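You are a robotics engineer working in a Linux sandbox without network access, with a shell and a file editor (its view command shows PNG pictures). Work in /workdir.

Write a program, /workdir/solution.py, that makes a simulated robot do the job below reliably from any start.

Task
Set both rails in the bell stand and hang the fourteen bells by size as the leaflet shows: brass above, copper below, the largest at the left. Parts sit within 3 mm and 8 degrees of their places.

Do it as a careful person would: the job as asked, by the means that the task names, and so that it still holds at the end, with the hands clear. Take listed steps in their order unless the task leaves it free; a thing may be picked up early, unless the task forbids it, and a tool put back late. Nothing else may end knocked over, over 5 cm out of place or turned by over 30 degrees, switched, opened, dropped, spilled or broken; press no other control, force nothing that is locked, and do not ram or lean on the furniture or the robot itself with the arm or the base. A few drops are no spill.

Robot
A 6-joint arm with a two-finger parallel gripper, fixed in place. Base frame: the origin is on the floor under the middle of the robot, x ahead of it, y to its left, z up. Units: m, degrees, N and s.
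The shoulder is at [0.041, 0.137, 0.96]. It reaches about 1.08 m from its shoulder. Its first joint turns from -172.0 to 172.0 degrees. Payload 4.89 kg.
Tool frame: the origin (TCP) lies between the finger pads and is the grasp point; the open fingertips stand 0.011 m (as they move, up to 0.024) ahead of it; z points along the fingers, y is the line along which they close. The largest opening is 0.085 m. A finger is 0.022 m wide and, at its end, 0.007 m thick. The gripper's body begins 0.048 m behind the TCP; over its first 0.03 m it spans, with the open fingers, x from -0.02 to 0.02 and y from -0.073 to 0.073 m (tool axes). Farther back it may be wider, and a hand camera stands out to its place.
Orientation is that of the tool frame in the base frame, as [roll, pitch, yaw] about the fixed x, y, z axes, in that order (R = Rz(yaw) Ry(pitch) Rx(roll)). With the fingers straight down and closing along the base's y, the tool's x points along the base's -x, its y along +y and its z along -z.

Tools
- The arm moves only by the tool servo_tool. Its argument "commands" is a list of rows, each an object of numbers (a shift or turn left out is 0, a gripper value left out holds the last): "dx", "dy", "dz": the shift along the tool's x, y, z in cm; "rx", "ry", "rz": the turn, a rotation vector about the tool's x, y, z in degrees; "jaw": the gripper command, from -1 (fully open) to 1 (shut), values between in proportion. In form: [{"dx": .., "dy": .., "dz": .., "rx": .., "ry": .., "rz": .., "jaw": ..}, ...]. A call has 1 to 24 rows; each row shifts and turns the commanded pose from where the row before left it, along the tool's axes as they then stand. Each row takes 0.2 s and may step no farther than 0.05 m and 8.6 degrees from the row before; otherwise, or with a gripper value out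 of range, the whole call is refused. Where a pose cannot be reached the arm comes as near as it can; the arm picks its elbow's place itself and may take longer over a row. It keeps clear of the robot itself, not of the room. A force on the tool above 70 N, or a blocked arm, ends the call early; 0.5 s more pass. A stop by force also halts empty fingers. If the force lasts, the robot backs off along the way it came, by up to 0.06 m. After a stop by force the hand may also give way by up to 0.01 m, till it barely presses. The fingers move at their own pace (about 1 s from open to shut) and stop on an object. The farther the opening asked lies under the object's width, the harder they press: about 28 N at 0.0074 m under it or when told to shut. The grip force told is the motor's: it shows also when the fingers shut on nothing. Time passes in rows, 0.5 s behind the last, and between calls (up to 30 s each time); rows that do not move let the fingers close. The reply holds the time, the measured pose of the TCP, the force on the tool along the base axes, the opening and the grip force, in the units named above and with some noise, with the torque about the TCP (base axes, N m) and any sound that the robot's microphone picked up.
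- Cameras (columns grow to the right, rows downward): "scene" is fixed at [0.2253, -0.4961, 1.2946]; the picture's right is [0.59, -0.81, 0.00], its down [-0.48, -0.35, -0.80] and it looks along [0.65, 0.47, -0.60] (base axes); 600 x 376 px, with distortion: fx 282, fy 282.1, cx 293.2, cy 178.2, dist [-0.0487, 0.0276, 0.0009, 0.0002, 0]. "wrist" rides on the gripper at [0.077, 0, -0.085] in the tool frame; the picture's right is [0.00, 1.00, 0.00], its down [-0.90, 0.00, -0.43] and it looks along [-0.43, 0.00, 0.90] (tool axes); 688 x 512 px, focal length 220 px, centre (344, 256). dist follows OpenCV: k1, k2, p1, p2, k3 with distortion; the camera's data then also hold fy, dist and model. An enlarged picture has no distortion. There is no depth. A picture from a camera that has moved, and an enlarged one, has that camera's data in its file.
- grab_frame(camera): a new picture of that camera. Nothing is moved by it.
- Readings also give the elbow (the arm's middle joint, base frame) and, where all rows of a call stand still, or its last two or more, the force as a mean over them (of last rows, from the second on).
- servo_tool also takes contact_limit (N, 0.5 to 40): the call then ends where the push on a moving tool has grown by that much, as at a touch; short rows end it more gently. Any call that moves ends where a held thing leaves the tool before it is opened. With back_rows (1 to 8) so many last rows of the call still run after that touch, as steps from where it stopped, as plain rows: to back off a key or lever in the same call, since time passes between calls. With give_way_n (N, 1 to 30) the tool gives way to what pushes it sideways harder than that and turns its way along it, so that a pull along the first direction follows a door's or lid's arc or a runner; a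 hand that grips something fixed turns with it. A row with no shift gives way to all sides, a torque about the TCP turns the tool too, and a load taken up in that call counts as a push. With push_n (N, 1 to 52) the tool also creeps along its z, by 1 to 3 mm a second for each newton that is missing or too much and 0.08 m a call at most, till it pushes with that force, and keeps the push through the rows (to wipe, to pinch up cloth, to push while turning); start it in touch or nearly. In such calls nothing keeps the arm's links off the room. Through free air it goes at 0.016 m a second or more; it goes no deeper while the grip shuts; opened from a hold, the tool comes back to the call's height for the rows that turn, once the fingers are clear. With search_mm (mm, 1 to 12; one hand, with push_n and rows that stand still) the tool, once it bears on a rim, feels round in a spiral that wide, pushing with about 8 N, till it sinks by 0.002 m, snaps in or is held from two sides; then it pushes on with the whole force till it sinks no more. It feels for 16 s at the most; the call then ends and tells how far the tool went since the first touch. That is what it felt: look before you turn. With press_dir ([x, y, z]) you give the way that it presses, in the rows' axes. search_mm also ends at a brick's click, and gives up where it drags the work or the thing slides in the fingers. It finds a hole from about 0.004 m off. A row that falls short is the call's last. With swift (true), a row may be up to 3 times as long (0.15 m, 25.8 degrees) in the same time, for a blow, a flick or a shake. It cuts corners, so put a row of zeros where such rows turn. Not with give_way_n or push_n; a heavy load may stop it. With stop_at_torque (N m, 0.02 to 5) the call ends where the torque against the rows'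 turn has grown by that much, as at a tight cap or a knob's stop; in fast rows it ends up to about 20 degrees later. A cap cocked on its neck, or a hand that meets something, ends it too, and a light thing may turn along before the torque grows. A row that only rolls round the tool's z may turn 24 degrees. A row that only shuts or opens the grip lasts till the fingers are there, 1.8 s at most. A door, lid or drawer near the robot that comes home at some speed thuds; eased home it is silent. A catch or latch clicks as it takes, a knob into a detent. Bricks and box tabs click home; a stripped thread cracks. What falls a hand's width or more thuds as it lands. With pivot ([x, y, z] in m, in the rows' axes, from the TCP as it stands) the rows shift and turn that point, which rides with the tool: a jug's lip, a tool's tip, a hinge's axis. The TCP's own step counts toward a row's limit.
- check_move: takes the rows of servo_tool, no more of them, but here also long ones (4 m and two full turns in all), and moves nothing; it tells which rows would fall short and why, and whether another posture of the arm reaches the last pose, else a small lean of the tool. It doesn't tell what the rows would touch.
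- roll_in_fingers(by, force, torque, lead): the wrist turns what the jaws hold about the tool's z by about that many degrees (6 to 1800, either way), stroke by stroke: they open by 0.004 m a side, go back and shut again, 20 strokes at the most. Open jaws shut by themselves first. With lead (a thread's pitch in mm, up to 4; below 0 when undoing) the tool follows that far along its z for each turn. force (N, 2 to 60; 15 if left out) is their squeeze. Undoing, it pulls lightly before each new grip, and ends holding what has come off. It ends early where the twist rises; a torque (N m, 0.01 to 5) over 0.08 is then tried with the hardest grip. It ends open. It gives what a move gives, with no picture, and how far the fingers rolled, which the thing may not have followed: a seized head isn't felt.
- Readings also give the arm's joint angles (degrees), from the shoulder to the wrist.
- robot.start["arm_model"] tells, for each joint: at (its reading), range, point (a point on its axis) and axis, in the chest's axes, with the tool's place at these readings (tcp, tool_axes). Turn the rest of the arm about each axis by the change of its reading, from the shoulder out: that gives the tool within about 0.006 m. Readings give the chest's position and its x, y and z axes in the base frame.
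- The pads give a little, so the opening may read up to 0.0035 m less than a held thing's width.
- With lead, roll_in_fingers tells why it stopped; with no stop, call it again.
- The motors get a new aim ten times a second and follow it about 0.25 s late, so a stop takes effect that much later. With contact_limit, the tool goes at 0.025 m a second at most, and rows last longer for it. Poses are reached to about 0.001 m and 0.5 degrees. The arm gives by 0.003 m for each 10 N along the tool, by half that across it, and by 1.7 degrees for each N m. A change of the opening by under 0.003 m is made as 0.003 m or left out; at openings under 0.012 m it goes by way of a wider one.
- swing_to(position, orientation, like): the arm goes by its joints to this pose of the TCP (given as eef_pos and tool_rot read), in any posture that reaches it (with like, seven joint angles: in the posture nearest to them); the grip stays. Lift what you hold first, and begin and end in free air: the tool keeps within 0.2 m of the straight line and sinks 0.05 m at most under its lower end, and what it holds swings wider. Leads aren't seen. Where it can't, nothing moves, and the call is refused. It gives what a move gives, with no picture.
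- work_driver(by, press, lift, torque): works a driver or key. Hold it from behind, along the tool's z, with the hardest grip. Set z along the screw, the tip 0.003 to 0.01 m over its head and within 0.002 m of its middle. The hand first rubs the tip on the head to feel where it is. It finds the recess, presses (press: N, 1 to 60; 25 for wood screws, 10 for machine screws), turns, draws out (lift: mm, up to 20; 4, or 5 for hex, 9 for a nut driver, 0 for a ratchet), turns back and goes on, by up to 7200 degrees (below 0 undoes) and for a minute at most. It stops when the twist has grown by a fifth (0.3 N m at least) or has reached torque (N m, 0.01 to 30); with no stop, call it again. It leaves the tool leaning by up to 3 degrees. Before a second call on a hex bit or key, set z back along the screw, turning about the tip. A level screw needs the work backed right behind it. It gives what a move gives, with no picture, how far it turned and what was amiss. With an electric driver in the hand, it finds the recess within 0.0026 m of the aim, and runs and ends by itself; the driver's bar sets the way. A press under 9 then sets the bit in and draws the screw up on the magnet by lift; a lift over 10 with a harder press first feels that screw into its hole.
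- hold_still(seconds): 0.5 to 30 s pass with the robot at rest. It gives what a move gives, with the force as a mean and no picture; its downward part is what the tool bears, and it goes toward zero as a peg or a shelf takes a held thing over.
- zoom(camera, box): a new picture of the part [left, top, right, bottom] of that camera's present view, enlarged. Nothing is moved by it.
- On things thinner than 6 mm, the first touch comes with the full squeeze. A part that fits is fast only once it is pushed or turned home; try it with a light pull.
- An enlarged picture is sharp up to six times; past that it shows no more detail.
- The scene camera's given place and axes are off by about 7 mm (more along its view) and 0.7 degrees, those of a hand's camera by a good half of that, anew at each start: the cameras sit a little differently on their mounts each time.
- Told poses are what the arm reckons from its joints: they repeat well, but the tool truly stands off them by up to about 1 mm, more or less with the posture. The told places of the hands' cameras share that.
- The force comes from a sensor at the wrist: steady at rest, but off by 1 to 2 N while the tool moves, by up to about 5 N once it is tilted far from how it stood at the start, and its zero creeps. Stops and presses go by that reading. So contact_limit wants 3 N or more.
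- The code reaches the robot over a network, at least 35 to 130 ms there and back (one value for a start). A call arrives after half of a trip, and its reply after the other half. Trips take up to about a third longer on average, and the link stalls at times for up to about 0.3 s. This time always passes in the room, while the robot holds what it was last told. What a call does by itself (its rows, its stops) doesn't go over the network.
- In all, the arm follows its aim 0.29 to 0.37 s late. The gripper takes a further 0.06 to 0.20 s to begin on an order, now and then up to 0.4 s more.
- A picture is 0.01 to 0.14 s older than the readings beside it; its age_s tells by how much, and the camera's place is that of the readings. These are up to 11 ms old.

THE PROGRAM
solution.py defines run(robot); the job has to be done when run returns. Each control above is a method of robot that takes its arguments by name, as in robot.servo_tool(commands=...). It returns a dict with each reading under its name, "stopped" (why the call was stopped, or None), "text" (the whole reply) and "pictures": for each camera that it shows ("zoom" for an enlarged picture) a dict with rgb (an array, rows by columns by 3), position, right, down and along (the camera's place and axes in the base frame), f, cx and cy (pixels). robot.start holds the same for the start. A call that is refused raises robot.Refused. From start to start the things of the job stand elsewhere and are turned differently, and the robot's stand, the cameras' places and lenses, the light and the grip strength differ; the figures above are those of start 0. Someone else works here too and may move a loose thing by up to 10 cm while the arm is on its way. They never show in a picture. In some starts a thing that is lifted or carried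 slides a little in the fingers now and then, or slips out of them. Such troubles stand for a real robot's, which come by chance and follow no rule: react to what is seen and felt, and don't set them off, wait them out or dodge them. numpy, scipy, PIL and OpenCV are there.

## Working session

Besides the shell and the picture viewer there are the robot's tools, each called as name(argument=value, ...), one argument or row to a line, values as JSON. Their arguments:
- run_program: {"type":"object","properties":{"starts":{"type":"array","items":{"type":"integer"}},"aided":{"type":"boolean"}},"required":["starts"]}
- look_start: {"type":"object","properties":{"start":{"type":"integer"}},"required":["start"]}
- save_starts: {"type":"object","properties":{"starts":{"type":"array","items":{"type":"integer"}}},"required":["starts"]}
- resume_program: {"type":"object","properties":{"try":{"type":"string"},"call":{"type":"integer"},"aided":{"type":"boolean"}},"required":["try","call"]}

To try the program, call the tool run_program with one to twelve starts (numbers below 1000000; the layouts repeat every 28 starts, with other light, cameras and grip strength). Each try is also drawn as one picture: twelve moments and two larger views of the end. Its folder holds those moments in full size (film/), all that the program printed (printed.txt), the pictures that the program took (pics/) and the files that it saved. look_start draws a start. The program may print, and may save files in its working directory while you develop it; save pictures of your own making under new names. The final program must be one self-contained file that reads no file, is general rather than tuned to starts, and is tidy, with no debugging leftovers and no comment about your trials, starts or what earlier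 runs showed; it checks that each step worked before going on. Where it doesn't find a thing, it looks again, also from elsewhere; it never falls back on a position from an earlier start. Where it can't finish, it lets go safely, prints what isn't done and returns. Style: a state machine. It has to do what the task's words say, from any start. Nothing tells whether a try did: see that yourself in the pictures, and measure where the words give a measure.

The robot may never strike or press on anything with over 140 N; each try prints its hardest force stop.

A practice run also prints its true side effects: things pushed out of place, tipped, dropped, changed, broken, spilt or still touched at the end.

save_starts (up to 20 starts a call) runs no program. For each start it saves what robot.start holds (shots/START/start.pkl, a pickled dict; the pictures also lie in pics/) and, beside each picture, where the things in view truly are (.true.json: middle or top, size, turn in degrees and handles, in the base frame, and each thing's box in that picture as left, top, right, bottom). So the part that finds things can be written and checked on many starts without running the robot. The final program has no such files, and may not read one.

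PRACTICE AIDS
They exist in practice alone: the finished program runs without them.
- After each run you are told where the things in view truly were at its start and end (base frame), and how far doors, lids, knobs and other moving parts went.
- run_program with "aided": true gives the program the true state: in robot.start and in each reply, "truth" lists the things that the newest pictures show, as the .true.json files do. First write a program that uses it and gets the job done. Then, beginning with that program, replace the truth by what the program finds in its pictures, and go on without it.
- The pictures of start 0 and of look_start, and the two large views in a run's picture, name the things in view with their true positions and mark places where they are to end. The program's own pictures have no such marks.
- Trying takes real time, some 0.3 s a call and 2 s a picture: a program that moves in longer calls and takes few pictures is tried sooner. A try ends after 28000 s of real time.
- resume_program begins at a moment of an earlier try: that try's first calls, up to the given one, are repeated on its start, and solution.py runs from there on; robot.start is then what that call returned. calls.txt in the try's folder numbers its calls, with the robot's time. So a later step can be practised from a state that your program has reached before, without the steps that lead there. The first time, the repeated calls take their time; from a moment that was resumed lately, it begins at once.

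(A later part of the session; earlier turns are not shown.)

```bash
cd /workdir; cat src/20_parts.py
```

```text
# ------------------------------------------------------------------ the hand

FULL_OPENING = 85 * MM
FINGERS_DOWN = np.diag([-1.0, 1.0, -1.0])


def tool_axes(heading, lean=0.0, cant=0.0):
    """Fingers down, then leaned forward and canted to the left; the camera looks toward heading."""
    return turn(EZ, heading) @ turn(EX, cant) @ turn(EY, -lean) @ FINGERS_DOWN


def fingertip(opening):
    """How far the fingertips stand ahead of the TCP; they swing on links."""
    return np.sqrt((57.15 * MM) ** 2 - (opening / 2 - 4.9 * MM) ** 2) - 32.9 * MM


def hand_boxes(opening):
    """Fingers, links, body, and last the camera, in the tool frame."""
    half, tip = opening / 2 / MM, fingertip(opening) / MM
    boxes = []
    for side in (1, -1):
        boxes += [box((-11, 11), (side * half, side * (half + 7.5)), (tip - 38, tip - 2)),
                  box((-9, 9), (side * half, side * (half + 7.5)), (tip - 10, tip)),
                  box((-8, 8), (side * (half + 2), side * (half + 14)), (tip - 45, tip - 8)),
                  box((-19, 19), (side * (half + 1), side * (half + 17)), (tip - 64, tip - 40)),
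                  box((-13, 13), (side * (half + 2), side * (half + 34)), (tip - 64, tip - 42)),
                  box((-19, 19), (side * 7, side * (half + 18)), (-75, tip - 60)),
                  box((-14, 14), (side * 7, side * (45 + 0.6 * half)), (-60, tip - 58))]
    boxes += [box((-20, 20), (-64 - 0.22 * half, 64 + 0.22 * half), (-100, -50)),
              box((-39, 39), (-43, 43), (-200, -86)),
              box((-56, -30), (-20, 20), (-127, -87)),
              box((30, 100), (-16, 16), (-126, -78))]
    return np.array(boxes)


class Pads:
    """The borders of both finger pads that the wrist camera sees against the room."""

    def __init__(self, opening):
        half, tip = opening / 2 / MM, fingertip(opening) / MM
        lines = np.array([[(-11, half, tip - 24), (-11, half, tip - 4)],
                          [(-7.5, half, tip), (7.5, half, tip)],
                          [(10.2, half + 1, tip - 1.6), (10.2, half + 6.5, tip - 1.6)]]) * MM
        self.edges = along_lines(np.r_[lines, lines * (1, -1, 1)], 0.5 * MM)
        self.solids = hand_boxes(opening)[:-1]

    def outline(self, eye):
        return self.edges


@dataclass
class Grasp:
    """A tool pose in a part's frame, the part's width there, and the opening to come with."""

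    pose: np.ndarray
    width: float
    opening: float
    cost: float
    final: bool = False     # whether the part can go to its place in this grasp


def grasp_at(point, axes, depth, width, slack, cost, final=False):
    """A grasp whose fingertips reach so many mm past the point."""
    pose = frame(point, axes) @ frame((depth * MM - fingertip(width)) * EZ)
    return Grasp(pose, width, min(width + slack * MM, FULL_OPENING), cost, final)


# ------------------------------------------------------------------ the parts

class Part:
    """A thing made of boxes. In its own frame x points to the back and y to the left."""

    def __init__(self, name, solids, edges):
        self.name, self.solids, self.edges = name, np.array(solids), edges
        self.shape = Boxes((np.eye(4), self.solids))
        self.skin = np.r_[along_lines([line for solid in solids for line in box_edges(solid)], 6 * MM)[0],
                          box_corners(self.solids)]

    def unhidden(self, eye, points, directions):
        seen = ~self.shape.hide(eye, points, -0.2 * MM)
        return points[seen], directions[seen]

    def outline(self, eye):
        """The edge points that can be seen from the eye, with the edges' directions."""
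        return self.unhidden(eye, *self.edges)


class Tray(Part):
    """Origin: on the table under the middle."""

    FELT = 6.0

    def __init__(self, name, x, y, rim, height, battens=()):
        solids = [box((-x, x), (-y, y), (0, self.FELT)), *battens]
        for side in (1, -1):
            solids += [box((side * x, side * (x - rim)), (-y, y), (0, height)),
                       box((-x, x), (side * y, side * (y - rim)), (0, height))]
        borders = [box((-x + inset, x - inset), (-y + inset, y - inset), (0, height)) for inset in (0, rim)]
        tops = [line for solid in (*borders, *battens) for line in box_edges(solid, axes=[0, 1])
                if line[0][2] == solid[1, 2]]
        super().__init__(name, solids, along_lines(tops, 8 * MM))
        self.spots = around(((x - 35) // 25 * 25, (y - 35) // 25 * 25, 0), 25) + self.FELT * MM * EZ


class Leaflet(Part):
    """Origin: the middle of the sheet's lower edge. It leans back."""

    def __init__(self):
        half, back, top, steps = 212, 148, 267, 8
        corners = np.array([(0, half, 1), (back, half, top), (back, -half, top), (0, -half, 1)]) * MM
        solids = [box((back * i / steps - 2, back), (-half, half), (top * i / steps, top * (i + 1) / steps))
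                  for i in range(steps)]
        super().__init__("the leaflet", solids, along_lines(np.stack([corners, np.roll(corners, 1, 0)], 1), 8 * MM))


class Stand(Part):
    """Origin: on the table under the middle of the board."""

    BOARD = box((-71, 71), (-219.1, 219.1), (2, 20))
    POSTS = {"brass": (50.4, 211.2), "copper": (-14.6, 111.2)}     # x and top, mm
    SLOT_DEPTH = 26.2

    def __init__(self):
        solids, shafts, crowns = [self.BOARD], [], []
        for (x, top), side in itertools.product(self.POSTS.values(), (1, -1)):
            floor = top - self.SLOT_DEPTH
            inner, end, lip, outer = (side * y for y in (191.3, 205.4, 208.5, 212.4))
            solids.append(box((x - 14.8, x + 14.8), (inner, outer), (20, floor)))
            shafts += box_edges(solids[-1], axes=[2])
            solids.append(box((x - 15.4, x + 15.4), (end, outer), (floor, top - 4.5)))
            solids.append(box((x - 15.4, x + 15.4), (lip, outer), (floor, top)))
            crowns += [[(x - 15.4, y, top), (x + 15.4, y, top)] for y in (lip, outer)]
            for way in (1, -1):
                wall, rim, face = (x + way * d for d in (8.3, 11.3, 15.4))
                solids.append(box((wall, face), (inner, end), (floor, top - 4.5)))
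                solids.append(box((rim, face), (inner, end), (floor, top)))
                crowns += [[(at, inner, top), (at, end, top)] for at in (rim, face)]
                crowns += [[(face, y, floor), (face, y, top)] for y in (inner, outer)]
                crowns += [[(rim, inner, top), (face, inner, top)],
                           [(face, lip, top), (face, outer, top)],
                           [(wall, inner, floor), (wall, inner, top - 4.5)]]
        super().__init__("the stand", solids, joined(
            along_lines(box_edges(self.BOARD), 8 * MM), along_lines(shafts, 6 * MM),
            along_lines(np.array(crowns) * MM, 2 * MM)))

    def seat(self, metal):
        """Where the rail for this metal's bells belongs."""
        x, top = self.POSTS[metal]
        return frame(np.array([x, 0, top - self.SLOT_DEPTH]) * MM + Rail.BAR[1, 2] * EZ)


class Rail(Part):
    """Origin: the middle of the bar. The hooks point to the front."""

    BAR = box((-7.9, 7.9), (-204.9, 204.9), (-10.9, 10.9))
    HOOK = np.array([(-8, 0, -1.9), (-26.6, 0, -5.0), (-41.4, 0, 3.4)]) * MM       # root, bend, tip
    HOOK_RADIUS = 1.3 * MM
    PITCH = 56 * MM
    HOOKS = HOOK + np.arange(3, -4, -1)[:, None, None] * PITCH * EY                # from the left
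    middle = np.zeros(3)

    def __init__(self):
        super().__init__("a rail", [self.BAR], joined(along_lines(box_edges(self.BAR, axes=[1]), 12 * MM),
                                                      along_lines(box_edges(self.BAR, axes=[0, 2]), 3 * MM)))
        self.bare = Part("a bar", [self.BAR], along_lines(box_edges(self.BAR * (1, 0.8, 1), axes=[1]), 12 * MM))
        self.look_alikes = ([frame(shift * way) for shift in np.diag([3 * MM, self.PITCH, 3 * MM]) for way in (1, -1)]
                            + [frame(axes=turn(EY, roll)) for roll in (10, -10, 90, -90, 180)])
        self.wires = along_lines([hook[i:i + 2] for hook in self.HOOKS for i in (0, 1)], 3 * MM)
        self.skin = np.concatenate([self.skin, self.HOOKS[:, 2] - self.HOOK_RADIUS * EX] +
                                   [self.wires[0] + self.HOOK_RADIUS * way for way in (EY, -EY, EZ, -EZ)])

    @cached_property
    def grasps(self):
        """Across the bar between two hooks, or across two hooks, which lets the hand lean toward the stand."""
        grasps = []
        for y, flip in itertools.product(np.array([0.5, -0.5, 1.5, -1.5]) * self.PITCH, (0, 180)):
            lopsided = 3 * (abs(y) > self.PITCH)
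            for roll, lean, (depth, slack) in itertools.product((0, 90, 180, 270), (0, 20, -20),
                                                                ((7, 16), (2, 16), (2, 8), (-2, 8))):
                width = 2 * self.BAR[1, 2 if roll % 180 else 0]
                cost = lopsided + abs(lean) / 20 + ((7 - depth) / 5) ** 2 + (16 - slack) / 8
                grasps.append(grasp_at(y * EY, turn(EY, roll) @ tool_axes(90 + flip, lean), depth, width, slack, cost,
                                       final=roll == 0))
            for lean, depth in itertools.product(range(-180, 180, 10), (13, 9, 5)):
                cost = lopsided + 3 + abs(lean - 20) / 40 + (13 - depth) / 2
                grasps.append(grasp_at((-27 * MM, y, -2 * MM), tool_axes(flip, lean), depth,
                                       self.PITCH + 2 * self.HOOK_RADIUS, 14, cost, final=depth > 5 and abs(lean) < 60))
        return grasps

    def outline(self, eye):
        _, bends, tips = self.HOOKS.transpose(1, 0, 2)
        across = unit(np.cross(tips - bends, tips - eye))
        caps = tips + self.HOOK_RADIUS * unit(np.cross(tips - eye, across))
        return self.unhidden(eye, *joined(self.edges, wire_outline(eye, *self.wires, self.HOOK_RADIUS),
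                                          (caps, across)))


class Bell:
    """Origin: the middle of the ring. x goes through the ring, the body hangs along -z."""

    RING, WIRE = 8.9 * MM, 1.7 * MM

    def __init__(self, metal, rank):
        self.metal, self.rank = metal, rank
        self.name = f"{metal} bell {rank + 1}"
        self.size = ((48 if metal == "brass" else 46) - 4 * rank) * MM
        height = 0.95 * self.size
        self.drop = height + 10.5 * MM          # from the ring's middle to the mouth
        self.middle = (0.45 * height - self.drop) * EZ
        if metal == "brass":
            angles = np.radians(np.arange(0, 360, 10))
            section = np.c_[np.cos(angles), np.sin(angles)] * self.size / 2
            profile = [(1.01, 0.0), (0.97, 0.06), (0.5, 0.82), (0.43, 0.93), (0.12, 1.0)]
        else:
            section = np.array([(1, 1), (-1, 1), (-1, -1), (1, -1)]) * (0.7, 1) * self.size / 2
            profile = [(1.015, 0.0), (0.62, 0.91), (0.56, 1.0)]
        levels = np.array([np.c_[section * wide, np.full(len(section), high * height - self.drop)]
                           for wide, high in profile])
        self.body = levels.reshape(-1, 3)
        core = np.r_[0.55 * section.max(0), 0.42 * height]
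        self.solids = np.array([[self.middle - core, self.middle + core]])
        angles = np.radians(np.arange(-60, 241, 12))
        self.ring = self.RING * np.c_[0 * angles, np.cos(angles), np.sin(angles)]
        self.ring_directions = np.c_[0 * angles, -np.sin(angles), np.cos(angles)]
        loops = [low + (high - low) * share for low, high in zip(levels, levels[1:])
                 for share in np.linspace(0, 1, int((high - low)[0, 2] / (6 * MM)) + 1, endpoint=False)]
        lines = np.concatenate([np.stack([loop, np.roll(loop, 1, axis=0)], 1) for loop in (*loops, levels[-1])])
        self.skin = np.r_[along_lines(lines, 5 * MM)[0], self.ring * (1 + self.WIRE / self.RING)]
        self.shoulders = along_lines(lines[lines[:, 0, 2] > -25 * MM], 2 * MM)[0]
        self.look_alikes = [frame(self.middle + shift * way * EZ, turn(axis, angle * way)) @ frame(-self.middle)
                            for shift, axis, angle in ((3 * MM, EZ, 0), (0, EZ, 45), (0, EX, 7), (0, EY, 7))
                            for way in (1, -1)]

    def likenesses(self, steps):
        """The other bells that differ from this one by so many steps at most, in size or metal."""
        return [other for other in BELLS if 0 < abs(other.rank - self.rank) + (other.metal != self.metal) <= steps]

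    @cached_property
    def grasps(self):
        return self.ring_grasps() + self.body_grasps()

    def ring_grasps(self):
        """By the ring's rims, which leaves its hole free for the hook, or flat on the ring."""
        grasps, across = [], 2 * (self.RING + self.WIRE)
        for flip, lean in itertools.product((0, 180), range(-110, 111, 11)):
            above = 5 * MM * min((lean / 70) ** 2, 1) * EZ
            for cant, (depth, slack) in itertools.product((0, 15, -15, 30, -30), ((10, 13), (7, 13), (5, 9), (3, 7))):
                cost = abs(lean - 22) / 30 + abs(cant) / 15 + ((10 - depth) / 3.5) ** 2
                grasps.append(grasp_at(above, tool_axes(flip, lean, cant), depth, across, slack, cost, final=True))
            for depth in (7, 3):
                grasps.append(grasp_at(above, tool_axes(flip + 90, lean), depth, 2 * self.WIRE, 13,
                                       2 + abs(lean) / 60 + (7 - depth) / 3))
        fingers = Boxes((np.eye(4), hand_boxes(across - 2.5 * MM)))
        return [grasp for grasp in grasps
                if not grasp.final or fingers.gap(apply(inverse(grasp.pose), self.shoulders)).min() > 0.3 * MM]

    def body_grasps(self):
        """Across the lip, or round the flanks, down which a cone is apt to slide."""
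        grasps, lip, cone = [], (1 * MM - self.drop) * EZ, self.metal == "brass"
        for heading, lean in itertools.product(range(0, 360, 15), range(-180, 180, 15)):
            axes = tool_axes(heading, lean)
            width = np.ptp(self.body @ axes[:, 1])
            cost = abs(lean) / 90 + (0 if cone else abs(wrapped(heading, 90)) / 4)
            for aside, (depth, slack) in itertools.product((0, 5, -5), ((8, 10), (5, 8), (2, 5))):
                grasps.append(grasp_at(lip + aside * MM * axes[:, 0], axes, depth, width, slack,
                                       2 + cost + abs(aside) / 10 + ((8 - depth) / 3) ** 2))
            for depth in (9, 3):
                grasps.append(grasp_at(self.middle, axes, depth, width, 8, (12 if cone else 4) + cost + (9 - depth) / 3))
        return grasps

    def body_outline(self, eye):
        sight = unit(self.middle - eye)
        side = unit(np.cross(sight, (0.3, 0.5, 0.1)))
        rays = self.body - eye
        flat = np.c_[rays @ side, rays @ np.cross(sight, side)] / (rays @ sight)[:, None]
        rim = self.body[cv2.convexHull(np.float32(flat * 1000), returnPoints=False)[:, 0]]
        return along_lines(np.stack([rim, np.roll(rim, -1, axis=0)], axis=1), self.drop / 24)

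    def ring_outline(self, eye):
        points, directions = wire_outline(eye, self.ring, self.ring_directions, self.WIRE)
        cores = self.ring - eye
        missed_by = (cores ** 2).sum(1) - (unit(points - eye) @ cores.T) ** 2
        seen = missed_by.min(1) > (0.9 * self.WIRE) ** 2
        return points[seen], directions[seen]

    def outline(self, eye):
        return joined(self.body_outline(eye), self.ring_outline(eye))


METALS = ("brass", "copper")
STAND, LEAFLET = Stand(), Leaflet()
RAILS = [Rail(), Rail()]
BELLS = [Bell(metal, rank) for metal in METALS for rank in range(7)]
BELL_TRAYS = [Tray("a bell tray", 142.5, 97.5, 5, 13.6) for _ in METALS]
RAIL_TRAY = Tray("the rail tray", 65, 215, 5, 10, [box((-44, 60), (y - 8, y + 8), (6, 18)) for y in (140, -140)])
```

```bash
cd /workdir; cat src/10_geometry.py src/40_arm.py
```

```text
import heapq
import itertools
from collections import Counter
from contextlib import suppress
from dataclasses import dataclass
from enum import Enum, auto
from functools import cached_property, lru_cache

import cv2
import numpy as np
from scipy import ndimage
from scipy.optimize import linear_sum_assignment
from scipy.spatial.transform import Rotation

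MM = 0.001
EX, EY, EZ = np.eye(3)


# ------------------------------------------------------------------ geometry

def unit(v):
    return v / (np.linalg.norm(v, axis=-1, keepdims=True) + 1e-12)


def turn(axis, degrees):
    return cv2.Rodrigues(np.radians(degrees) * np.asarray(axis, float))[0]


def frame(position=(0, 0, 0), axes=None):
    pose = np.eye(4)
    pose[:3, 3] = position
    if axes is not None:
        pose[:3, :3] = axes
    return pose


def inverse(pose):
    return frame(-pose[:3, :3].T @ pose[:3, 3], pose[:3, :3].T)


def apply(pose, points):
    return np.asarray(points, float) @ pose[:3, :3].T + pose[:3, 3]


def shifted(pose, by):
    """The pose moved along the base axes."""
    return frame(by) @ pose


def nudged(pose, step):
    """The pose moved by step[:3] and turned about its origin by step[3:] (base axes)."""
    return frame(pose[:3, 3] + step[:3], cv2.Rodrigues(step[3:])[0] @ pose[:3, :3])


def swung(hinges, angles):
    """The motion that comes of turning a chain of hinges, each a point and an axis, by the angles (radians)."""
    motion = np.eye(4)
    for (point, axis), angle in zip(hinges, angles):
        motion = motion @ frame(point, turn(axis, np.degrees(angle))) @ frame(-point)
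    return motion


def difference(pose, other):
    """The step that nudges other into pose."""
    spin = Rotation.from_matrix(pose[:3, :3] @ other[:3, :3].T).as_rotvec()
    return np.r_[pose[:3, 3] - other[:3, 3], spin]


def apart(pose, other):
    """Distance and angle (degrees) between two poses."""
    cosine = ((pose[:3, :3] * other[:3, :3]).sum() - 1) / 2
    return np.linalg.norm(pose[:3, 3] - other[:3, 3]), np.degrees(np.arccos(np.clip(cosine, -1, 1)))


def within(pose, other, mm, degrees):
    distance, angle = apart(pose, other)
    return distance <= mm * MM and angle <= degrees


def bearing(v):
    return np.degrees(np.arctan2(v[1], v[0]))


def angle_between(a, b):
    return np.degrees(np.arccos(np.clip(unit(a) @ unit(b), -1, 1)))


def wrapped(degrees, period=360.0):
    return (degrees + period / 2) % period - period / 2


def leeway(shift_mm, turn_degrees):
    """How far a pose may be off: three shifts and three turns."""
    return np.r_[np.broadcast_to(shift_mm, 3) * MM, np.radians(np.broadcast_to(turn_degrees, 3))]


def grid(x, y, z, step):
    """Points at even steps between three pairs of limits, all given in mm."""
    ticks = [np.arange(low, high + 1e-6, by) for (low, high), by in zip((x, y, z), np.broadcast_to(step, 3))]
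    return np.stack(np.meshgrid(*ticks, indexing="ij"), axis=-1).reshape(-1, 3) * MM


def around(half, step):
    """A grid that reaches so far to either side of the origin."""
    return grid(*[(-h, h) for h in np.broadcast_to(half, 3)], step)


def box(x, y, z):
    """Lower and upper corner of a box that is given by three spans in mm."""
    return np.sort(np.array([x, y, z], float), axis=1).T * MM


def box_corners(boxes):
    sides = np.array(list(itertools.product((0, 1), repeat=3)))
    return boxes[:, sides, range(3)].reshape(-1, 3)


def box_edges(corners, axes=(0, 1, 2)):
    lines = []
    for axis in axes:
        for sides in itertools.product((0, 1), repeat=2):
            lines.append([corners[np.insert(sides, axis, end), range(3)] for end in (0, 1)])
    return lines


class Boxes:
    """Boxes in space, from pairs of a pose and the boxes that are square to it."""

    def __init__(self, *groups):
        self.axes = np.array([pose[:3, :3] for pose, boxes in groups for _ in boxes], np.float32).T
        self.half = np.float32(np.concatenate([boxes[:, 1] - boxes[:, 0] for _, boxes in groups]).T[:, None] / 2)
        self.middle = np.float32(np.concatenate(
            [boxes.mean(1) + pose[:3, 3] @ pose[:3, :3] for pose, boxes in groups]).T[:, None])

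    def local(self, points):
        """Coordinates by axis, point and box."""
        return np.float32(points) @ self.axes - self.middle

    def gap(self, points):
        """Distance of each point to the nearest box, below zero inside one."""
        out = abs(self.local(points)) - self.half
        return (np.sqrt((np.maximum(out, 0) ** 2).sum(0)) + np.minimum(out.max(0), 0)).min(1)

    def hide(self, eye, points, grow):
        """Which points the boxes, grown by so much, hide from the eye."""
        start = self.local(eye[None])
        rays = self.local(points) - start
        rays[rays == 0] = 1e-9
        middle, spread = -start / rays, (self.half + grow) / abs(rays)
        enter, leave = (middle - spread).max(0), (middle + spread).min(0)
        return ((enter < leave) & (enter < 1) & (leave > 0)).any(1)


def along_lines(lines, spacing):
    """Evenly spread points on straight lines, and the lines' directions there."""
    lines = np.asarray(lines, float)
    spans = lines[:, 1] - lines[:, 0]
    lengths = np.linalg.norm(spans, axis=1) + 1e-12
    ends = np.cumsum(lengths)
    marks = np.arange(spacing / 2, ends[-1] - 1e-9, spacing)
    which = np.searchsorted(ends, marks)
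    short = (ends[which] - marks) / lengths[which]
    return lines[which, 1] - spans[which] * short[:, None], unit(spans[which])


def joined(*outlines):
    return tuple(np.concatenate(part) for part in zip(*outlines))


def wire_outline(eye, core, directions, radius):
    """Both visible borders of a round wire."""
    across = radius * unit(np.cross(directions, core - eye))
    return np.r_[core + across, core - across], np.r_[directions, directions]


# ------------------------------------------------------------------ the arm

def between(start, end, stride, swing=8.0):
    """Poses on the straight way from start to end, the last one being end."""
    distance, angle = apart(end, start)
    count = int(np.ceil(max(distance / stride, angle / swing, 1)))
    step = difference(end, start)
    return [nudged(start, step * (i + 1) / count) for i in range(count)]


class Linkage:
    """Closed-form kinematics of the arm with its elbow up."""

    def __init__(self, start):
        model = start["arm_model"]
        chest = np.array(start["chest position"])
        points, axes = chest + np.array(model["point"]), np.array(model["axis"])
        self.base = points[0]
        self.offset = (points[5] - points[0]) @ axes[1]
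        self.upper, self.fore = (np.linalg.norm(np.cross(points[b] - points[a], axes[1]))
                                 for a, b in ((1, 3), (3, 4)))
        self.wrist = (points[5] - points[6]) @ axes[5]
        self.hand = (chest + model["tcp"] - points[5]) @ axes[6]
        self.roll_limit = model["range"][6][1] - 8
        self.spans = [np.linalg.norm(self.upper * EX + turn(EZ, fold) @ (self.fore * EX))
                      for fold in (model["range"][3][1] - 10, 18)]
        self.offsets = np.zeros(4)      # by how much the hinges truly stand off their readings

    def cross_axis(self, tool):
        """The direction of the shoulder's, elbow's and first wrist joint's axes."""
        out = tool[:3, 3] - self.hand * tool[:3, 2] - self.base
        pan = bearing(out) - np.degrees(np.arcsin(min(self.offset / np.hypot(*out[:2]), 1)))
        return turn(EZ, pan) @ EY

    def roll(self, tool):
        """The last joint's turn from its middle, counter-clockwise from above."""
        cross = self.cross_axis(tool)
        return np.degrees(np.arctan2(-cross @ tool[:3, 0], cross @ tool[:3, 1]))

    def joints(self, tool):
        """The joints' places from the flange to the shoulder."""
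        cross, along = self.cross_axis(tool), tool[:3, 2]
        third = tool[:3, 3] - self.hand * along
        second = third + self.wrist * unit(np.cross(cross, along))
        first = second - self.offset * cross
        span = np.linalg.norm(first - self.base)
        rise = np.arccos(np.clip((span ** 2 + self.upper ** 2 - self.fore ** 2) / (2 * span * self.upper), -1, 1))
        elbow = self.base + self.upper * turn(cross, -np.degrees(rise)) @ unit(first - self.base)
        return np.array([third + 0.1 * along, third, second, first, elbow, self.base])

    def allows(self, tool, joints):
        """Whether the arm takes this posture well within its limits."""
        return (self.spans[0] < np.linalg.norm(joints[3] - self.base) < self.spans[1]
                and abs(self.cross_axis(tool) @ tool[:3, 2]) < 0.92 and abs(self.roll(tool)) < self.roll_limit)

    def hinges(self, tool):
        """Place and axis of the shoulder, the elbow and two wrist joints."""
        (_, third, second, first, elbow, base), cross = self.joints(tool), self.cross_axis(tool)
        return [(base, cross), (elbow, cross), (first, cross), (third, unit(third - second))]

    def error(self, tool):
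        """The motion from where the arm reckons its tool to be to where it is."""
        return swung(self.hinges(tool), self.offsets)


class Arm:
    """Motion, grip and pictures in terms of poses of the base frame."""

    def __init__(self, robot):
        self.robot, self.reading = robot, robot.start
        self.linkage = Linkage(robot.start)
        self.lens = robot.start["pictures"]["wrist"]
        self.mount_error = np.eye(4)
        self.pairs = []
        self.learn_mount(self.told_camera(self.lens))

    @property
    def told_tool(self):
        axes = Rotation.from_euler("xyz", self.reading["tool_rot"], degrees=True).as_matrix()
        return frame(self.reading["eef_pos"], axes)

    @staticmethod
    def told_camera(picture):
        axes = np.array([picture[name] for name in ("right", "down", "along")]).T
        return frame(picture["position"], Rotation.from_matrix(axes).as_matrix())

    def learn_mount(self, camera):
        """Splits the way from the told tool to the told camera into the mount and a bias of the readings."""
        self.pairs.append((self.told_tool, camera))
        tools, cameras = np.array(self.pairs).swapaxes(0, 1)
        rows = [np.c_[tool[:3, :3], np.eye(3)] for tool in tools] + [0.3 * np.eye(6)[3:]]
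        ways = np.r_[(cameras - tools)[:, :3, 3].ravel(), 0, 0, 0]
        shift, self.bias = np.linalg.lstsq(np.concatenate(rows), ways, rcond=None)[0].reshape(2, 3)
        turns = Rotation.from_matrix(tools[:, :3, :3].swapaxes(1, 2) @ cameras[:, :3, :3])
        self.mount = frame(shift, turns.mean().as_matrix())

    @property
    def reckoned(self):
        return shifted(self.told_tool, self.bias)

    @property
    def pose(self):
        return self.linkage.error(self.reckoned) @ self.reckoned

    @property
    def opening(self):
        return float(np.clip(self.reading["gripper_width"], 0, FULL_OPENING + 1 * MM))

    @property
    def force(self):
        return np.array(self.reading.get("mean force", self.reading["force"]))

    @property
    def holding(self):
        return self.opening > 1.2 * MM and self.reading["grip_force"] > 8

    def move(self, *poses, stride=35 * MM, opening=None, touch=None, rest=1):
        """Goes through the poses, resting so many rows at each. False if it was stopped.

        With touch it goes only until it feels so many newtons.
        """
        rows, last = [], self.reckoned
        for goal in poses:
            for pose in between(last, inverse(self.linkage.error(goal)) @ goal, stride):
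                step = difference(inverse(last) @ pose, np.eye(4))
                values = np.r_[100 * step[:3], np.degrees(step[3:])].tolist()
                rows.append(dict(zip(("dx", "dy", "dz", "rx", "ry", "rz"), values)))
                last = pose
            rows += [{"dx": 0.0} for _ in range(rest)]
        if opening is not None:
            rows[0]["jaw"] = self.jaw(opening)
        limit = {"contact_limit": touch} if touch else {}
        for first in range(0, len(rows), 24):
            self.reading = self.robot.servo_tool(commands=rows[first:first + 24], **limit)
            if self.reading["stopped"]:
                return False
        return True

    @staticmethod
    def jaw(opening):
        return float(np.clip(1 - 2 * opening / FULL_OPENING, -1, 1))

    def grip(self, opening):
        self.reading = self.robot.servo_tool(commands=[{"jaw": self.jaw(opening)}, {"dx": 0.0}, {"dx": 0.0}])

    def feel(self):
        """The force on the tool at rest."""
        self.reading = self.robot.hold_still(seconds=0.5)
        return self.force

    def viewpoint(self, target, distance, heading, lean, below=12.0):
        """The tool pose that has the target so many degrees off the camera's axis, away from the fingers."""
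        axes = tool_axes(heading, lean)
        sight = axes @ self.mount[:3, :3] @ turn(EX, below) @ EZ
        return frame(target - distance * sight - axes @ self.mount[:3, 3], axes)

    def shoot(self, target, radius):
        """A wrist picture, enlarged on a ball of that radius round the target."""
        local = apply(inverse(self.pose @ self.mount @ self.mount_error), target)
        size = np.array(self.lens["rgb"].shape[1::-1])
        depth = max(local[2], 0.03)
        scale = self.lens["f"] / depth
        half = size / 2 * np.clip(2 * scale * radius / size[1], 1 / 5, 1)
        middle = np.clip([self.lens["cx"], self.lens["cy"]] + scale * local[:2], half, size - half)
        if 2 * half[0] > 0.9 * size[0]:
            picture = self.robot.grab_frame(camera="wrist")["pictures"]["wrist"]
        else:
            window = [int(round(v)) for v in np.r_[middle - half, middle + half]]
            picture = self.robot.zoom(camera="wrist", box=window)["pictures"]["zoom"]
        told = self.told_camera(picture)
        self.learn_mount(told)
        camera = self.linkage.error(told @ inverse(self.mount)) @ told
        return Shot(picture, camera @ self.mount_error, camera @ inverse(self.mount), self.opening, depth)
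```

```bash
cd /workdir; cat src/30_vision.py src/35_finding.py; cat dev/rec.py dev/drop.py dev/railsonly.py
```

```text
# ------------------------------------------------------------------ pictures

DIRECTIONS = 12
CHANCE = 0.25       # the support that an outline finds anywhere


def sample(image, pixels):
    return cv2.remap(image, np.float32(pixels), None, cv2.INTER_LINEAR)


def colour_step(slope):
    """Size of a step in log colour; a change of hue counts more than one of light."""
    r, g, b = np.moveaxis(slope, -1, 0)
    return np.sqrt(((r + g + b) / 3) ** 2 + (r - g) ** 2 + ((r + g) / 2 - b) ** 2)


def edge_strength(gx, gy, nx, ny):
    """0 to 1: how plainly the slopes tell of an edge with that normal."""
    strength = np.maximum(colour_step(gx * nx + gy * ny) - colour_step(gx * ny - gy * nx), 0)
    return strength / (strength + 0.03)


class Shot:
    """A picture of the wrist camera, with the poses of camera and tool and the distance of its subject."""

    def __init__(self, picture, camera, tool, opening, distance):
        rgb = np.float32(picture["rgb"])
        self.f = float(picture["f"])
        self.centre = np.array([picture["cx"], picture["cy"]]) - 0.5
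        self.size = np.array(rgb.shape[1::-1])
        self.camera, self.tool, self.distance = camera, tool, distance
        self.pads = Pads(opening)
        self.log = np.log(cv2.GaussianBlur(rgb, (0, 0), 0.8) + 16)
        self.slopes = [cv2.Sobel(self.log, cv2.CV_32F, *order, scale=0.125) for order in ((1, 0), (0, 1))]
        self.spread = {}
        self.set_screens({})

    @property
    def eye(self):
        return self.camera[:3, 3]

    def set_screens(self, poses):
        """Tells which parts, besides the hand, may stand in the way."""
        self.screens, self.screens_for = {self.pads: self.tool, **poses}, {}

    def project(self, points):
        """Pixels and depths of points of the base frame."""
        local = (points - self.eye) @ self.camera[:3, :3]
        depth = np.maximum(local[..., 2], 1e-4)
        return self.centre + self.f * local[..., :2] / depth[..., None], depth

    def shows(self, points, part=None):
        """Which points are in the picture and not hidden by anything but the part itself."""
        if part not in self.screens_for:
            others = [(pose, other.solids) for other, pose in self.screens.items() if other is not part]
            self.screens_for[part] = Boxes(*others) if others else None
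        pixels, _ = self.project(points)
        seen = ((pixels > 2) & (pixels < self.size - 3)).all(1)
        if self.screens_for[part]:
            seen[seen] = ~self.screens_for[part].hide(self.eye, points[seen], 0.8 * MM)
        return seen

    def outline(self, part, pose):
        """The points of a part's outline that are in view, and the outline's normals there."""
        points, directions = part.outline(apply(inverse(pose), self.eye))
        points, directions = apply(pose, points), directions @ pose[:3, :3].T
        seen = self.shows(points, part)
        return points[seen], unit(np.cross(directions[seen], points[seen] - self.eye))

    def spread_edges(self, radius):
        """For each of a few directions, a map of the edges within so many pixels."""
        if radius not in self.spread:
            discs = [cv2.getStructuringElement(cv2.MORPH_ELLIPSE, (2 * r + 1,) * 2) for r in (radius // 2, radius)]
            maps = []
            for angle in np.float32(np.arange(DIRECTIONS) * np.pi / DIRECTIONS):
                edges = np.uint8(127 * edge_strength(*self.slopes, np.cos(angle), np.sin(angle)) ** 2)
                maps.append(np.pad(sum(cv2.dilate(edges, disc) for disc in discs)[1:-1, 1:-1], 1))
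            self.spread[radius] = np.array(maps)
        return self.spread[radius]

    def stands_out(self, points):
        """0 to 1: how much the colour at each point differs from that all around it."""
        shrink = min(self.distance / self.f / (2.5 * MM), 1)
        small = cv2.resize(self.log, None, fx=shrink, fy=shrink, interpolation=cv2.INTER_AREA)
        ground = cv2.medianBlur(np.uint8(45 * small), 37) / np.float32(45)
        contrast = np.minimum(colour_step(small - ground) / 0.5, 1)
        pixels = (self.project(points)[0] + 0.5) * shrink - 0.5
        return ndimage.map_coordinates(cv2.GaussianBlur(contrast, (0, 0), 1), pixels.T[::-1], order=1)


def scan(part, pose, shots, offsets, tolerance, most):
    """A rough score for a part at the pose, shifted by each of the offsets."""
    total, count = np.zeros(len(offsets)), 0
    for shot in shots:
        points, normals = shot.outline(part, pose)
        some = slice(None, None, len(points) // most + 1)
        axes = shot.camera[:3, :3]
        direction = np.int32(np.round(bearing((normals[some] @ axes).T) * DIRECTIONS / 180)) % DIRECTIONS
        x, y, z = np.float32((points[some] - shot.eye) @ axes).T[:, None] + np.float32(offsets @ axes).T[..., None]
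        scale = shot.f / np.maximum(z, 0.01)
        column, row = (np.int32(np.clip(side * scale + np.float32(centre + 0.5), 0, int(size) - 1))
                       for side, centre, size in zip((x, y), shot.centre, shot.size))
        radius = int(np.clip(round(tolerance * MM * shot.f / shot.distance), 1, 24))
        total += shot.spread_edges(radius)[direction, row, column].sum(1)
        count += len(direction)
    return total / 255 / max(count, most * len(shots) / 2)


def best_guesses(part, poses, shots, offsets, tolerance, most=60):
    """Each of the poses at its best offset, with its score; the best comes first."""
    guesses = []
    for pose in poses:
        scores = scan(part, pose, shots, offsets, tolerance, most)
        guesses.append((scores.max(), shifted(pose, offsets[scores.argmax()])))
    return sorted(guesses, key=lambda guess: -guess[0])


class EdgeSearch:
    """The edges that a picture holds on short lines across a part's outline."""

    def __init__(self, part, pose, shot, reach):
        self.points, self.normals = shot.outline(part, pose)
        self.count = len(self.points)
        if not self.count:
            return
        pixels, depth = shot.project(self.points)
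        flat = (self.normals @ shot.camera[:3, :3])[:, :2]
        self.pixel = depth / shot.f * np.linalg.norm(flat, axis=1)        # metres to a pixel
        flat = unit(flat)[:, None]
        span = int(np.clip(reach / np.median(self.pixel), 3, 60))
        steps = np.arange(-span - 1, span + 2)
        slopes = [sample(slope, pixels[:, None] + steps[:, None] * flat) for slope in shot.slopes]
        strength = edge_strength(*slopes, np.float32(flat[..., :1]), np.float32(flat[..., 1:]))
        before, here, after = strength[:, :-2], strength[:, 1:-1], strength[:, 2:]
        peaks = np.where((here > before) & (here >= after), here, 0)
        exact = steps[1:-1] + 0.5 * np.clip((after - before) / np.maximum(2 * here - before - after, 1e-6), -1, 1)
        best = np.argsort(-peaks, axis=1)[:, :6]
        self.strength = np.take_along_axis(peaks, best, 1)
        self.offsets = np.take_along_axis(exact, best, 1) * self.pixel[:, None]

    def levers(self, origin):
        """How each outline point moves across the outline as its part is nudged."""
        return np.c_[self.normals, np.cross(self.points - origin, self.normals)]

    def pull(self, moved, blur):
        """Offset of the likeliest edge for each point, and how well it fits (0 to 1)."""
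        blur = np.maximum(blur, 0.8 * self.pixel)[:, None]
        fit = self.strength * np.exp(-0.5 * np.minimum(((self.offsets - moved[:, None]) / blur) ** 2, 50))
        best = (fit * self.strength ** np.clip(blur / self.pixel[:, None] - 1, 0, 2)).argmax(1)[:, None]
        return np.take_along_axis(self.offsets, best, 1)[:, 0], np.take_along_axis(fit, best, 1)[:, 0]


def settle(searches, levers, off_prior, freedom, reach):
    """The step of the unknowns that lays the outlines on the edges."""
    step = np.zeros(len(freedom))
    for blur in reach * np.array([0.6, 0.45, 0.3, 0.2]):
        matrix, vector = np.diag(freedom ** -2.0), -off_prior / freedom ** 2
        for search, lever in zip(searches, levers):
            offsets, fit = search.pull(lever @ step, blur)
            weights = fit ** 2 / (4 * (blur ** 2 + search.pixel ** 2))
            matrix = matrix + lever.T @ (lever * weights[:, None])
            vector = vector + lever.T @ (weights * offsets)
        step = np.linalg.solve(matrix, vector)
    return step


@dataclass
class Fit:
    """A part's pose, how well the pictures bear it out (0 to 1), and the share of its outline that they show."""

    pose: np.ndarray
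    support: float
    seen: float

    @property
    def worth(self):
        """What counts between rival poses: one that is mostly hidden explains little."""
        return (self.support - CHANCE) * (self.seen if self.support > CHANCE else 1)


def align(part, pose, shots, freedom, reaches=(5, 3, 1.5), prior=None, slack=0.25):
    """Fits a part's pose to the edges of the pictures.

    The camera's place is a little off in each picture, so each may shift by itself (slack, mm).
    """
    prior = pose if prior is None else prior
    slips = np.zeros((len(shots), 3))
    freedom = np.r_[freedom, np.full(slips.size, slack * MM)]

    def searches_within(reach):
        searches = [EdgeSearch(part, shifted(pose, slip), shot, reach) for shot, slip in zip(shots, slips)]
        return {index: search for index, search in enumerate(searches) if search.count}

    for reach in np.array(reaches) * MM:
        searches = searches_within(reach)
        levers = [np.c_[search.levers(pose[:3, 3]), np.kron(np.eye(len(shots))[index], search.normals)]
                  for index, search in searches.items()]
        step = settle(searches.values(), levers, np.r_[difference(pose, prior), slips.ravel()], freedom, reach)
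        pose, slips = nudged(pose, step[:6]), slips + step[6:].reshape(-1, 3)
    fits = [search.pull(np.zeros(search.count), 0.5 * MM)[1] for search in searches_within(1.5 * MM).values()]
    count, whole = sum(map(len, fits)), sum(len(part.outline(apply(inverse(pose), shot.eye))[0]) for shot in shots)
    return Fit(pose, sum(fit.sum() for fit in fits) / max(count, 30 * len(shots)), count / max(whole, 1))


def best_fit(fits):
    return max(fits, key=lambda fit: fit.worth)


def calibrate(stand, shots, pad_shot, linkage):
    """Fits the stand's pose together with the way the camera sits on its mount and the offsets of the arm's hinges.

    The shots are corrected in place. Returns these three things.
    """
    prior, correction, offsets = stand, np.eye(4), np.zeros(4)
    freedom = np.r_[leeway(20, (0.02, 0.02, 5)), leeway(4, 0.6), np.radians([0.1, 0.1, 0.2, 0.2])]
    for reach in np.array([12, 9, 6, 6, 4, 4, 3, 3, 2, 1.5]) * MM:
        sights = [(1, shot, EdgeSearch(STAND, stand, shot, reach)) for shot in shots]
        if reach < 7 * MM:
            sights.append((0, pad_shot, EdgeSearch(pad_shot.pads, pad_shot.tool, pad_shot, reach / 2)))
        searches, levers = [], []
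        for on_stand, shot, search in sights:
            if search.count:
                on_camera = (search.levers(shot.eye).reshape(-1, 2, 3) @ shot.camera[:3, :3]).reshape(-1, 6)
                on_hinges = np.array([search.levers(point)[:, 3:] @ axis for point, axis in linkage.hinges(shot.tool)])
                levers.append(np.c_[on_stand * search.levers(stand[:3, 3]), -on_camera, -on_stand * on_hinges.T])
                searches.append(search)
        off_prior = np.r_[difference(stand, prior), difference(correction, np.eye(4)), offsets]
        step = settle(searches, levers, off_prior, freedom, reach)
        stand, change, offsets = nudged(stand, step[:6]), nudged(np.eye(4), step[6:12]), offsets + step[12:]
        correction, pad_shot.camera = correction @ change, pad_shot.camera @ change
        for shot in shots:
            shot.camera = swung(linkage.hinges(shot.tool), step[12:]) @ shot.camera @ change
    return stand, correction, offsets


# ------------------------------------------------------------------ finding things

# The supports from which a fit is believed:
LIKELY = 0.34       # for a tray or the leaflet, which are partly hidden
SURE = 0.44         # for a part in a wide picture
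CLOSE = 0.48        # for a part in a close picture, where it is expected
PLAIN = 0.55        # for a part that might have been anywhere
LEVEL = leeway((8, 8, 1), (0.2, 0.2, 5))
UPRIGHT = leeway(8, (1, 1, 30))
FREE = leeway(8, 25)
FINE = (4, 2.5, 1.5, 1)     # reaches for aligning a part in a close picture, mm


def polish(part, pose, shots, freedom):
    """Aligns a part, and tries the nearby poses that look much the same."""
    best = align(part, pose, shots, freedom)
    for _ in range(3):
        other = best_fit(align(part, best.pose @ change, shots, freedom, (3, 2, 1.5), prior=pose)
                         for change in part.look_alikes)
        best, gain = best_fit([best, other]), other.worth - best.worth
        if gain < 0.012:
            break
    return best


def find_on_table(part, middle, half, shots):
    """The best fit of a part that stands roughly square to the robot, within half (mm) of the middle."""
    cells = around((*((np.array(half) - 1) // 60 * 60), 0), 120)
    poses = [frame(middle + cell, turn(EZ, yaw)) for cell in cells for yaw in range(-20, 21, 2)]
    fits = []
    for _, rough in best_guesses(part, poses, shots, around((60, 60, 0), 6), 7, 150)[:3]:
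        poses = [rough @ frame(axes=turn(EZ, yaw)) for yaw in np.arange(-3, 3.1, 0.75)]
        _, pose = best_guesses(part, poses, shots, around((14, 14, 0), 2), 3, 150)[0]
        fits.append(align(part, pose, shots, LEVEL))
    return best_fit(fits)


def find_rails(middle, shots, known, yaws, slopes, rolls, height):
    """Fits for rails that lie across the middle pose's x axis, other than the known ones; the best comes first."""
    rail, guesses, fits = Rail(), [], []

    def is_new(pose):
        return not any(same_bar(pose, other) for other in known + [fit.pose for fit in fits])

    for x in np.arange(-150, 151, 20) * MM:
        base = middle @ frame((x, 0, 0.65 * height * MM))
        poses = [base @ frame(axes=turn(EZ, yaw) @ turn(EX, slope)) for yaw in yaws for slope in slopes]
        points = apply(middle, grid((-9, 9), (0, 0), (7, height), 3) + x * EX)
        for other in known:
            points = points[np.hypot(*apply(inverse(other), points).T[::2]) > 12 * MM]
        offsets = points - base[:3, 3]
        for _, bar in best_guesses(rail.bare, poses, shots, offsets, 3)[:2]:
            poses = [bar @ frame(axes=turn(EY, roll)) for roll in rolls]
            guesses.append(best_guesses(rail, poses, shots, around((6, 120, 6), 3) @ bar[:3, :3].T, 2.5, 100)[0])
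    for _, pose in sorted(guesses, key=lambda guess: -guess[0])[:10]:
        if is_new(pose):
            fit = polish(rail, pose, shots, FREE)
            if fit.support > PLAIN and is_new(fit.pose):
                fits.append(fit)
    return sorted(fits, key=lambda fit: -fit.worth)


def same_bar(pose, other):
    x, _, z = apply(inverse(other), pose[:3, 3])
    return np.hypot(x, z) < 13 * MM and abs(pose[:3, 1] @ other[:3, 1]) > 0.995


def blobs(shots, middle, half):
    """Places on the table round the middle where something stands out in all pictures, the plainest first."""
    step = 4
    points = middle + grid((-half, half), (-half, half), (8, 56), step)
    votes, voters = np.zeros(len(points)), np.zeros(len(points))
    for shot in shots:
        seen = np.concatenate([shot.shows(some) for some in np.array_split(points, 100)])
        votes += seen * np.log(shot.stands_out(points) + 0.02)
        voters += seen
    side = 2 * half // step + 1
    solid = np.where(voters > 1, np.exp(2 * votes / np.maximum(voters, 1)), 0).reshape(side, side, -1)
    solid = ndimage.gaussian_filter(solid, 7 / step, mode="constant").ravel()
    points, places = points[np.argsort(-solid)[:(solid > 0.12).sum()]], []
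    while len(points):
        places.append(points[0])
        points = points[np.hypot(*(points - points[0]).T[:2]) > 18 * MM]
    return places


def attitudes(bell, fallen):
    """Ways in which a bell may stand, or lie when it has fallen."""
    if not fallen:
        return [turn(EZ, yaw) for yaw in range(0, 180, 45 if bell.metal == "brass" else 20)]
    return [turn(EZ, heading) @ turn(EY, tilt) @ turn(EZ, roll)
            for tilt, step in ((0, 200), (25, 60), (50, 30), (77, 24), (102, 18), (130, 30))
            for heading in range(0, 360, step) for roll in range(0, 180, 45)]


def bells_at(spot, bells, shots, fallen):
    """Fits for those of the bells that might be at the spot."""
    guesses, fits = [], {}
    for bell in bells:
        poses = [frame(spot - axes @ bell.middle, axes) for axes in attitudes(bell, fallen)]
        best = best_guesses(bell, poses, shots, around(12, 3), 2.5)[:6 if fallen else 1]
        guesses += [(score, pose, bell) for score, pose in best]
    least = max(0.42, 0.8 * max(score for score, _, _ in guesses))
    for score, pose, bell in guesses:
        if score > least:
            fit = align(bell, pose, shots, FREE if fallen else UPRIGHT, (5, 4, 3, 1.5))
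            fits[bell] = best_fit([fit, fits.get(bell, fit)])
    return fits


# ---- development recorder
import pickle as _pk, time as _t, traceback as _tb, sys as _sys
np.set_printoptions(suppress=True,linewidth=200,precision=4,legacy='1.25')
_LOG=open('log.txt','w'); _MF=open('meta.pkl','wb'); _T0=_t.time()
def log(*a): _LOG.write(' '.join(map(str,a))+'\n'); _LOG.flush()
def _d(a,b):
    d=difference(a,b); return '[%.1f %.1f %.1f | %.1f %.1f %.1f]'%(*(d[:3]*1000),*np.degrees(d[3:]))
def _p(P): return '(%.4f %.4f %.4f | %.0f %.0f %.0f)'%(*P[:3,3],*Rotation.from_matrix(P[:3,:3]).as_euler('xyz',degrees=True))
_ALL=[STAND,LEAFLET,RAIL_TRAY,*BELL_TRAYS,*RAILS,*BELLS]
class _Rec:
    def __init__(s,r): s.r=r; s.start=r.start; s.Refused=r.Refused; s.last=r.start; s.tag=''; s.n=0; s.truth=r.start.get('truth'); s.job=None
    def __getattr__(s,name):
        def f(**kw):
            out=getattr(s.r,name)(**kw); s.n+=1
            if out.get('truth'): s.truth=out['truth']
            if 'eef_pos' in out:
                s.last=out
                if out['stopped'] or out.get('heard'): log('   [call',s.n,'t',out['time'],str(out['stopped'])[:48],out.get('heard',''),out['eef_pos'],out['force'],out['gripper_width'],']')
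            for p in out['pictures'].values():
                j=s.job; _pk.dump(dict(pic={k:v for k,v in p.items() if k!='rgb'},tag=s.tag,call=s.n,truth=out.get('truth'),he=difference(j.arm.mount_error,np.eye(4)),err=j.arm.linkage.error(j.arm.reckoned),poses={_ALL.index(k):v for k,v in j.poses.items()},in_hand=j.in_hand,part=j.part and _ALL.index(j.part),last={k:s.last[k] for k in('eef_pos','tool_rot','gripper_width','grip_force','time','joint angles','elbow')}),_MF); _MF.flush()
            return out
        return f
def _true(part,pose):
    if not _R.truth: return ''
    if isinstance(part,Bell): c=apply(pose,[0,0,(0.0106-part.drop)/2]); T=[t for t in _R.truth if t['name'].startswith(part.metal) and abs(t['size'][0]-part.size-0.0005)<0.002]
    elif isinstance(part,Rail): c=apply(pose,[-0.0175,0,0]); T=[t for t in _R.truth if t['name']=='hook rail']
    else: return ''
    if not T: return ''
    t=min(T,key=lambda t:np.linalg.norm(t['centre']-c))
    return 'ERR %s yaw %.0f tilt %.0f/%d'%(((c-t['centre'])*1000).round(1),wrapped(bearing(pose[:3,1])-t['yaw'],180),angle_between(pose[:3,2],EZ),t['tilt'])
_seen=set()
def _once(k): return k not in _seen and not _seen.add(k)
def _wrap(cls,name,after):
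    old=getattr(cls,name)
    def new(self,*a,**k):
        r=old(self,*a,**k); after(self,r,*a,**k); return r
    setattr(cls,name,new)
for _s in State:
    if _s is not State.DONE:
        def _mk(old,s):
            def new(self):
                _R.tag=s.name
                if s is not State.CHOOSE: log(s.name,self.part and self.part.name,'call',_R.n,'t',_R.last['time'],'real',round(_t.time()-_T0),'cpu',round(_t.process_time()))
                return old(self)
            return new
        setattr(Job,_s.name.lower(),_mk(getattr(Job,_s.name.lower()),_s))
_align,_polish,_best_fit=align,polish,best_fit
def align(part,pose,*a,**k):
    f=_align(part,pose,*a,**k); who=_sys._getframe(1).f_code.co_name
    if who in('confirm','in_hand','measure_rail','find_stand','refresh','track_stand'): log('   ',who,_R.n,part.name,'sup %.2f'%f.support,_d(f.pose,pose),_true(part,f.pose))
    return f
def polish(part,pose,*a,**k):
    f=_polish(part,pose,*a,**k); who=_sys._getframe(1).f_code.co_name
    if who!='find_rails' or f.support>0.38: log('    polish',who,_R.n,part.name,'sup %.2f'%f.support,_p(f.pose),_true(part,f.pose))
    return f
_wrap(Workplace,'survey',lambda s,r:[log('    found',p.name,_p(P),_true(p,P)) for p,P in s.poses.items()])
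_wrap(Workplace,'find_stand',lambda s,r:log('    calib',_d(s.arm.mount_error,np.eye(4)),np.degrees(s.arm.linkage.offsets).round(2)))
_wrap(Workplace,'search',lambda s,r,p:log('    searched',p.name,r and _p(s.poses[p])))
_wrap(Workplace,'measure_bell',lambda s,r,b,sh:log('    checked',b.name,r is not None and (HOOKS[b].holds(r,s.poses),_d(facing(r,HOOKS[b].pose(s.poses)),HOOKS[b].pose(s.poses)))))
_wrap(Workplace,'measure_rail',lambda s,r,b,sh:log('    checked',b.name,r is not None and (_R.job.place.holds(r,s.poses),_d(r,_R.job.place.pose(s.poses)))))
_wrap(Workplace,'track_stand',lambda s,r,*a:r or log('    FOLLOWED',_p(s.poses[STAND])))
_fot=find_on_table
def find_on_table(part,*a):
    f=_fot(part,*a); log('    on_table',part.name,'%.2f'%f.support,_p(f.pose)); return f
_wrap(Job,'pick',lambda s,r:s.grasp and log('    grasp cost %.1f final %s w %.1f/%.1f'%(s.grasp.cost,s.grasp.final,s.width*1000,s.grasp.width*1000),_p(s.grasp.pose@frame(fingertip(s.grasp.width)*EZ,FINGERS_DOWN)),r.name))
_wrap(Room,'route',lambda s,r,a,b,h:r is None and _once(_R.n) and log('    no route',_p(a),_p(b),s.gap(a,h),s.gap(b,h)))
_wrap(Job,'recover',lambda s,r,st:log('    STUCK',st.name,_sys.exc_info()[1]))
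def run(robot):
    global _R
    _R=_Rec(robot); _R.job=Job(_R)
    try: _R.job.run()
    except Exception: log(_tb.format_exc()); print('EXC',_tb.format_exc()[-600:])
    log('END',[p.name for p in _R.job.places if p not in _R.job.filled],'calls',_R.n,'real',round(_t.time()-_T0),'cpu',round(_t.process_time()))

# ---- development: drops parts on purpose
import random as _rnd
_P_RAIL,_P_BELL,_MOST=0.35,0.6,1
_count=Counter(); _plan={}
_carry=Job.carry
def _new_carry(self):
    _plan.clear()
    if _count[self.part]<_MOST and self.grasp.final:
        _count[self.part]+=1
        if _rnd.random()<(_P_RAIL if isinstance(self.part,Rail) else _P_BELL): _plan['armed']=True
    return _carry(self)
Job.carry=_new_carry
def _servo(s,**kw):
    j=s.job; rows=kw['commands']; f=_Rec.__getattr__(s,'servo_tool')
    if s.tag=='CARRY' and _plan.pop('armed',0) and len(rows)>3: _plan['at']=_rnd.randrange(1,len(rows)+(6 if len(rows)==24 else 0))
    at=_plan.get('at')
    if at is not None and s.tag=='CARRY':
        if at<len(rows) or len(rows)<24:
            at=min(at,len(rows)-1); _plan.clear(); rows=[dict(r) for r in rows[:at+3]]; rows[at]['jaw']=Arm.jaw(j.arm.opening+0.008)
            out=f(commands=rows); out['stopped']='dropped'; log('    DROP',j.part.name,(apply(inverse(j.poses[STAND]),out['eef_pos'])*1000).round()); return out
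        _plan['at']-=24
    return f(**kw)
_Rec.servo_tool=_servo

_P_RAIL,_MOST=0.9,2
_init=Job.__init__
def _new_init(self,robot):
    _init(self,robot); self.places=list(SEATS.values())
Job.__init__=_new_init
Job.TRIES=24
```

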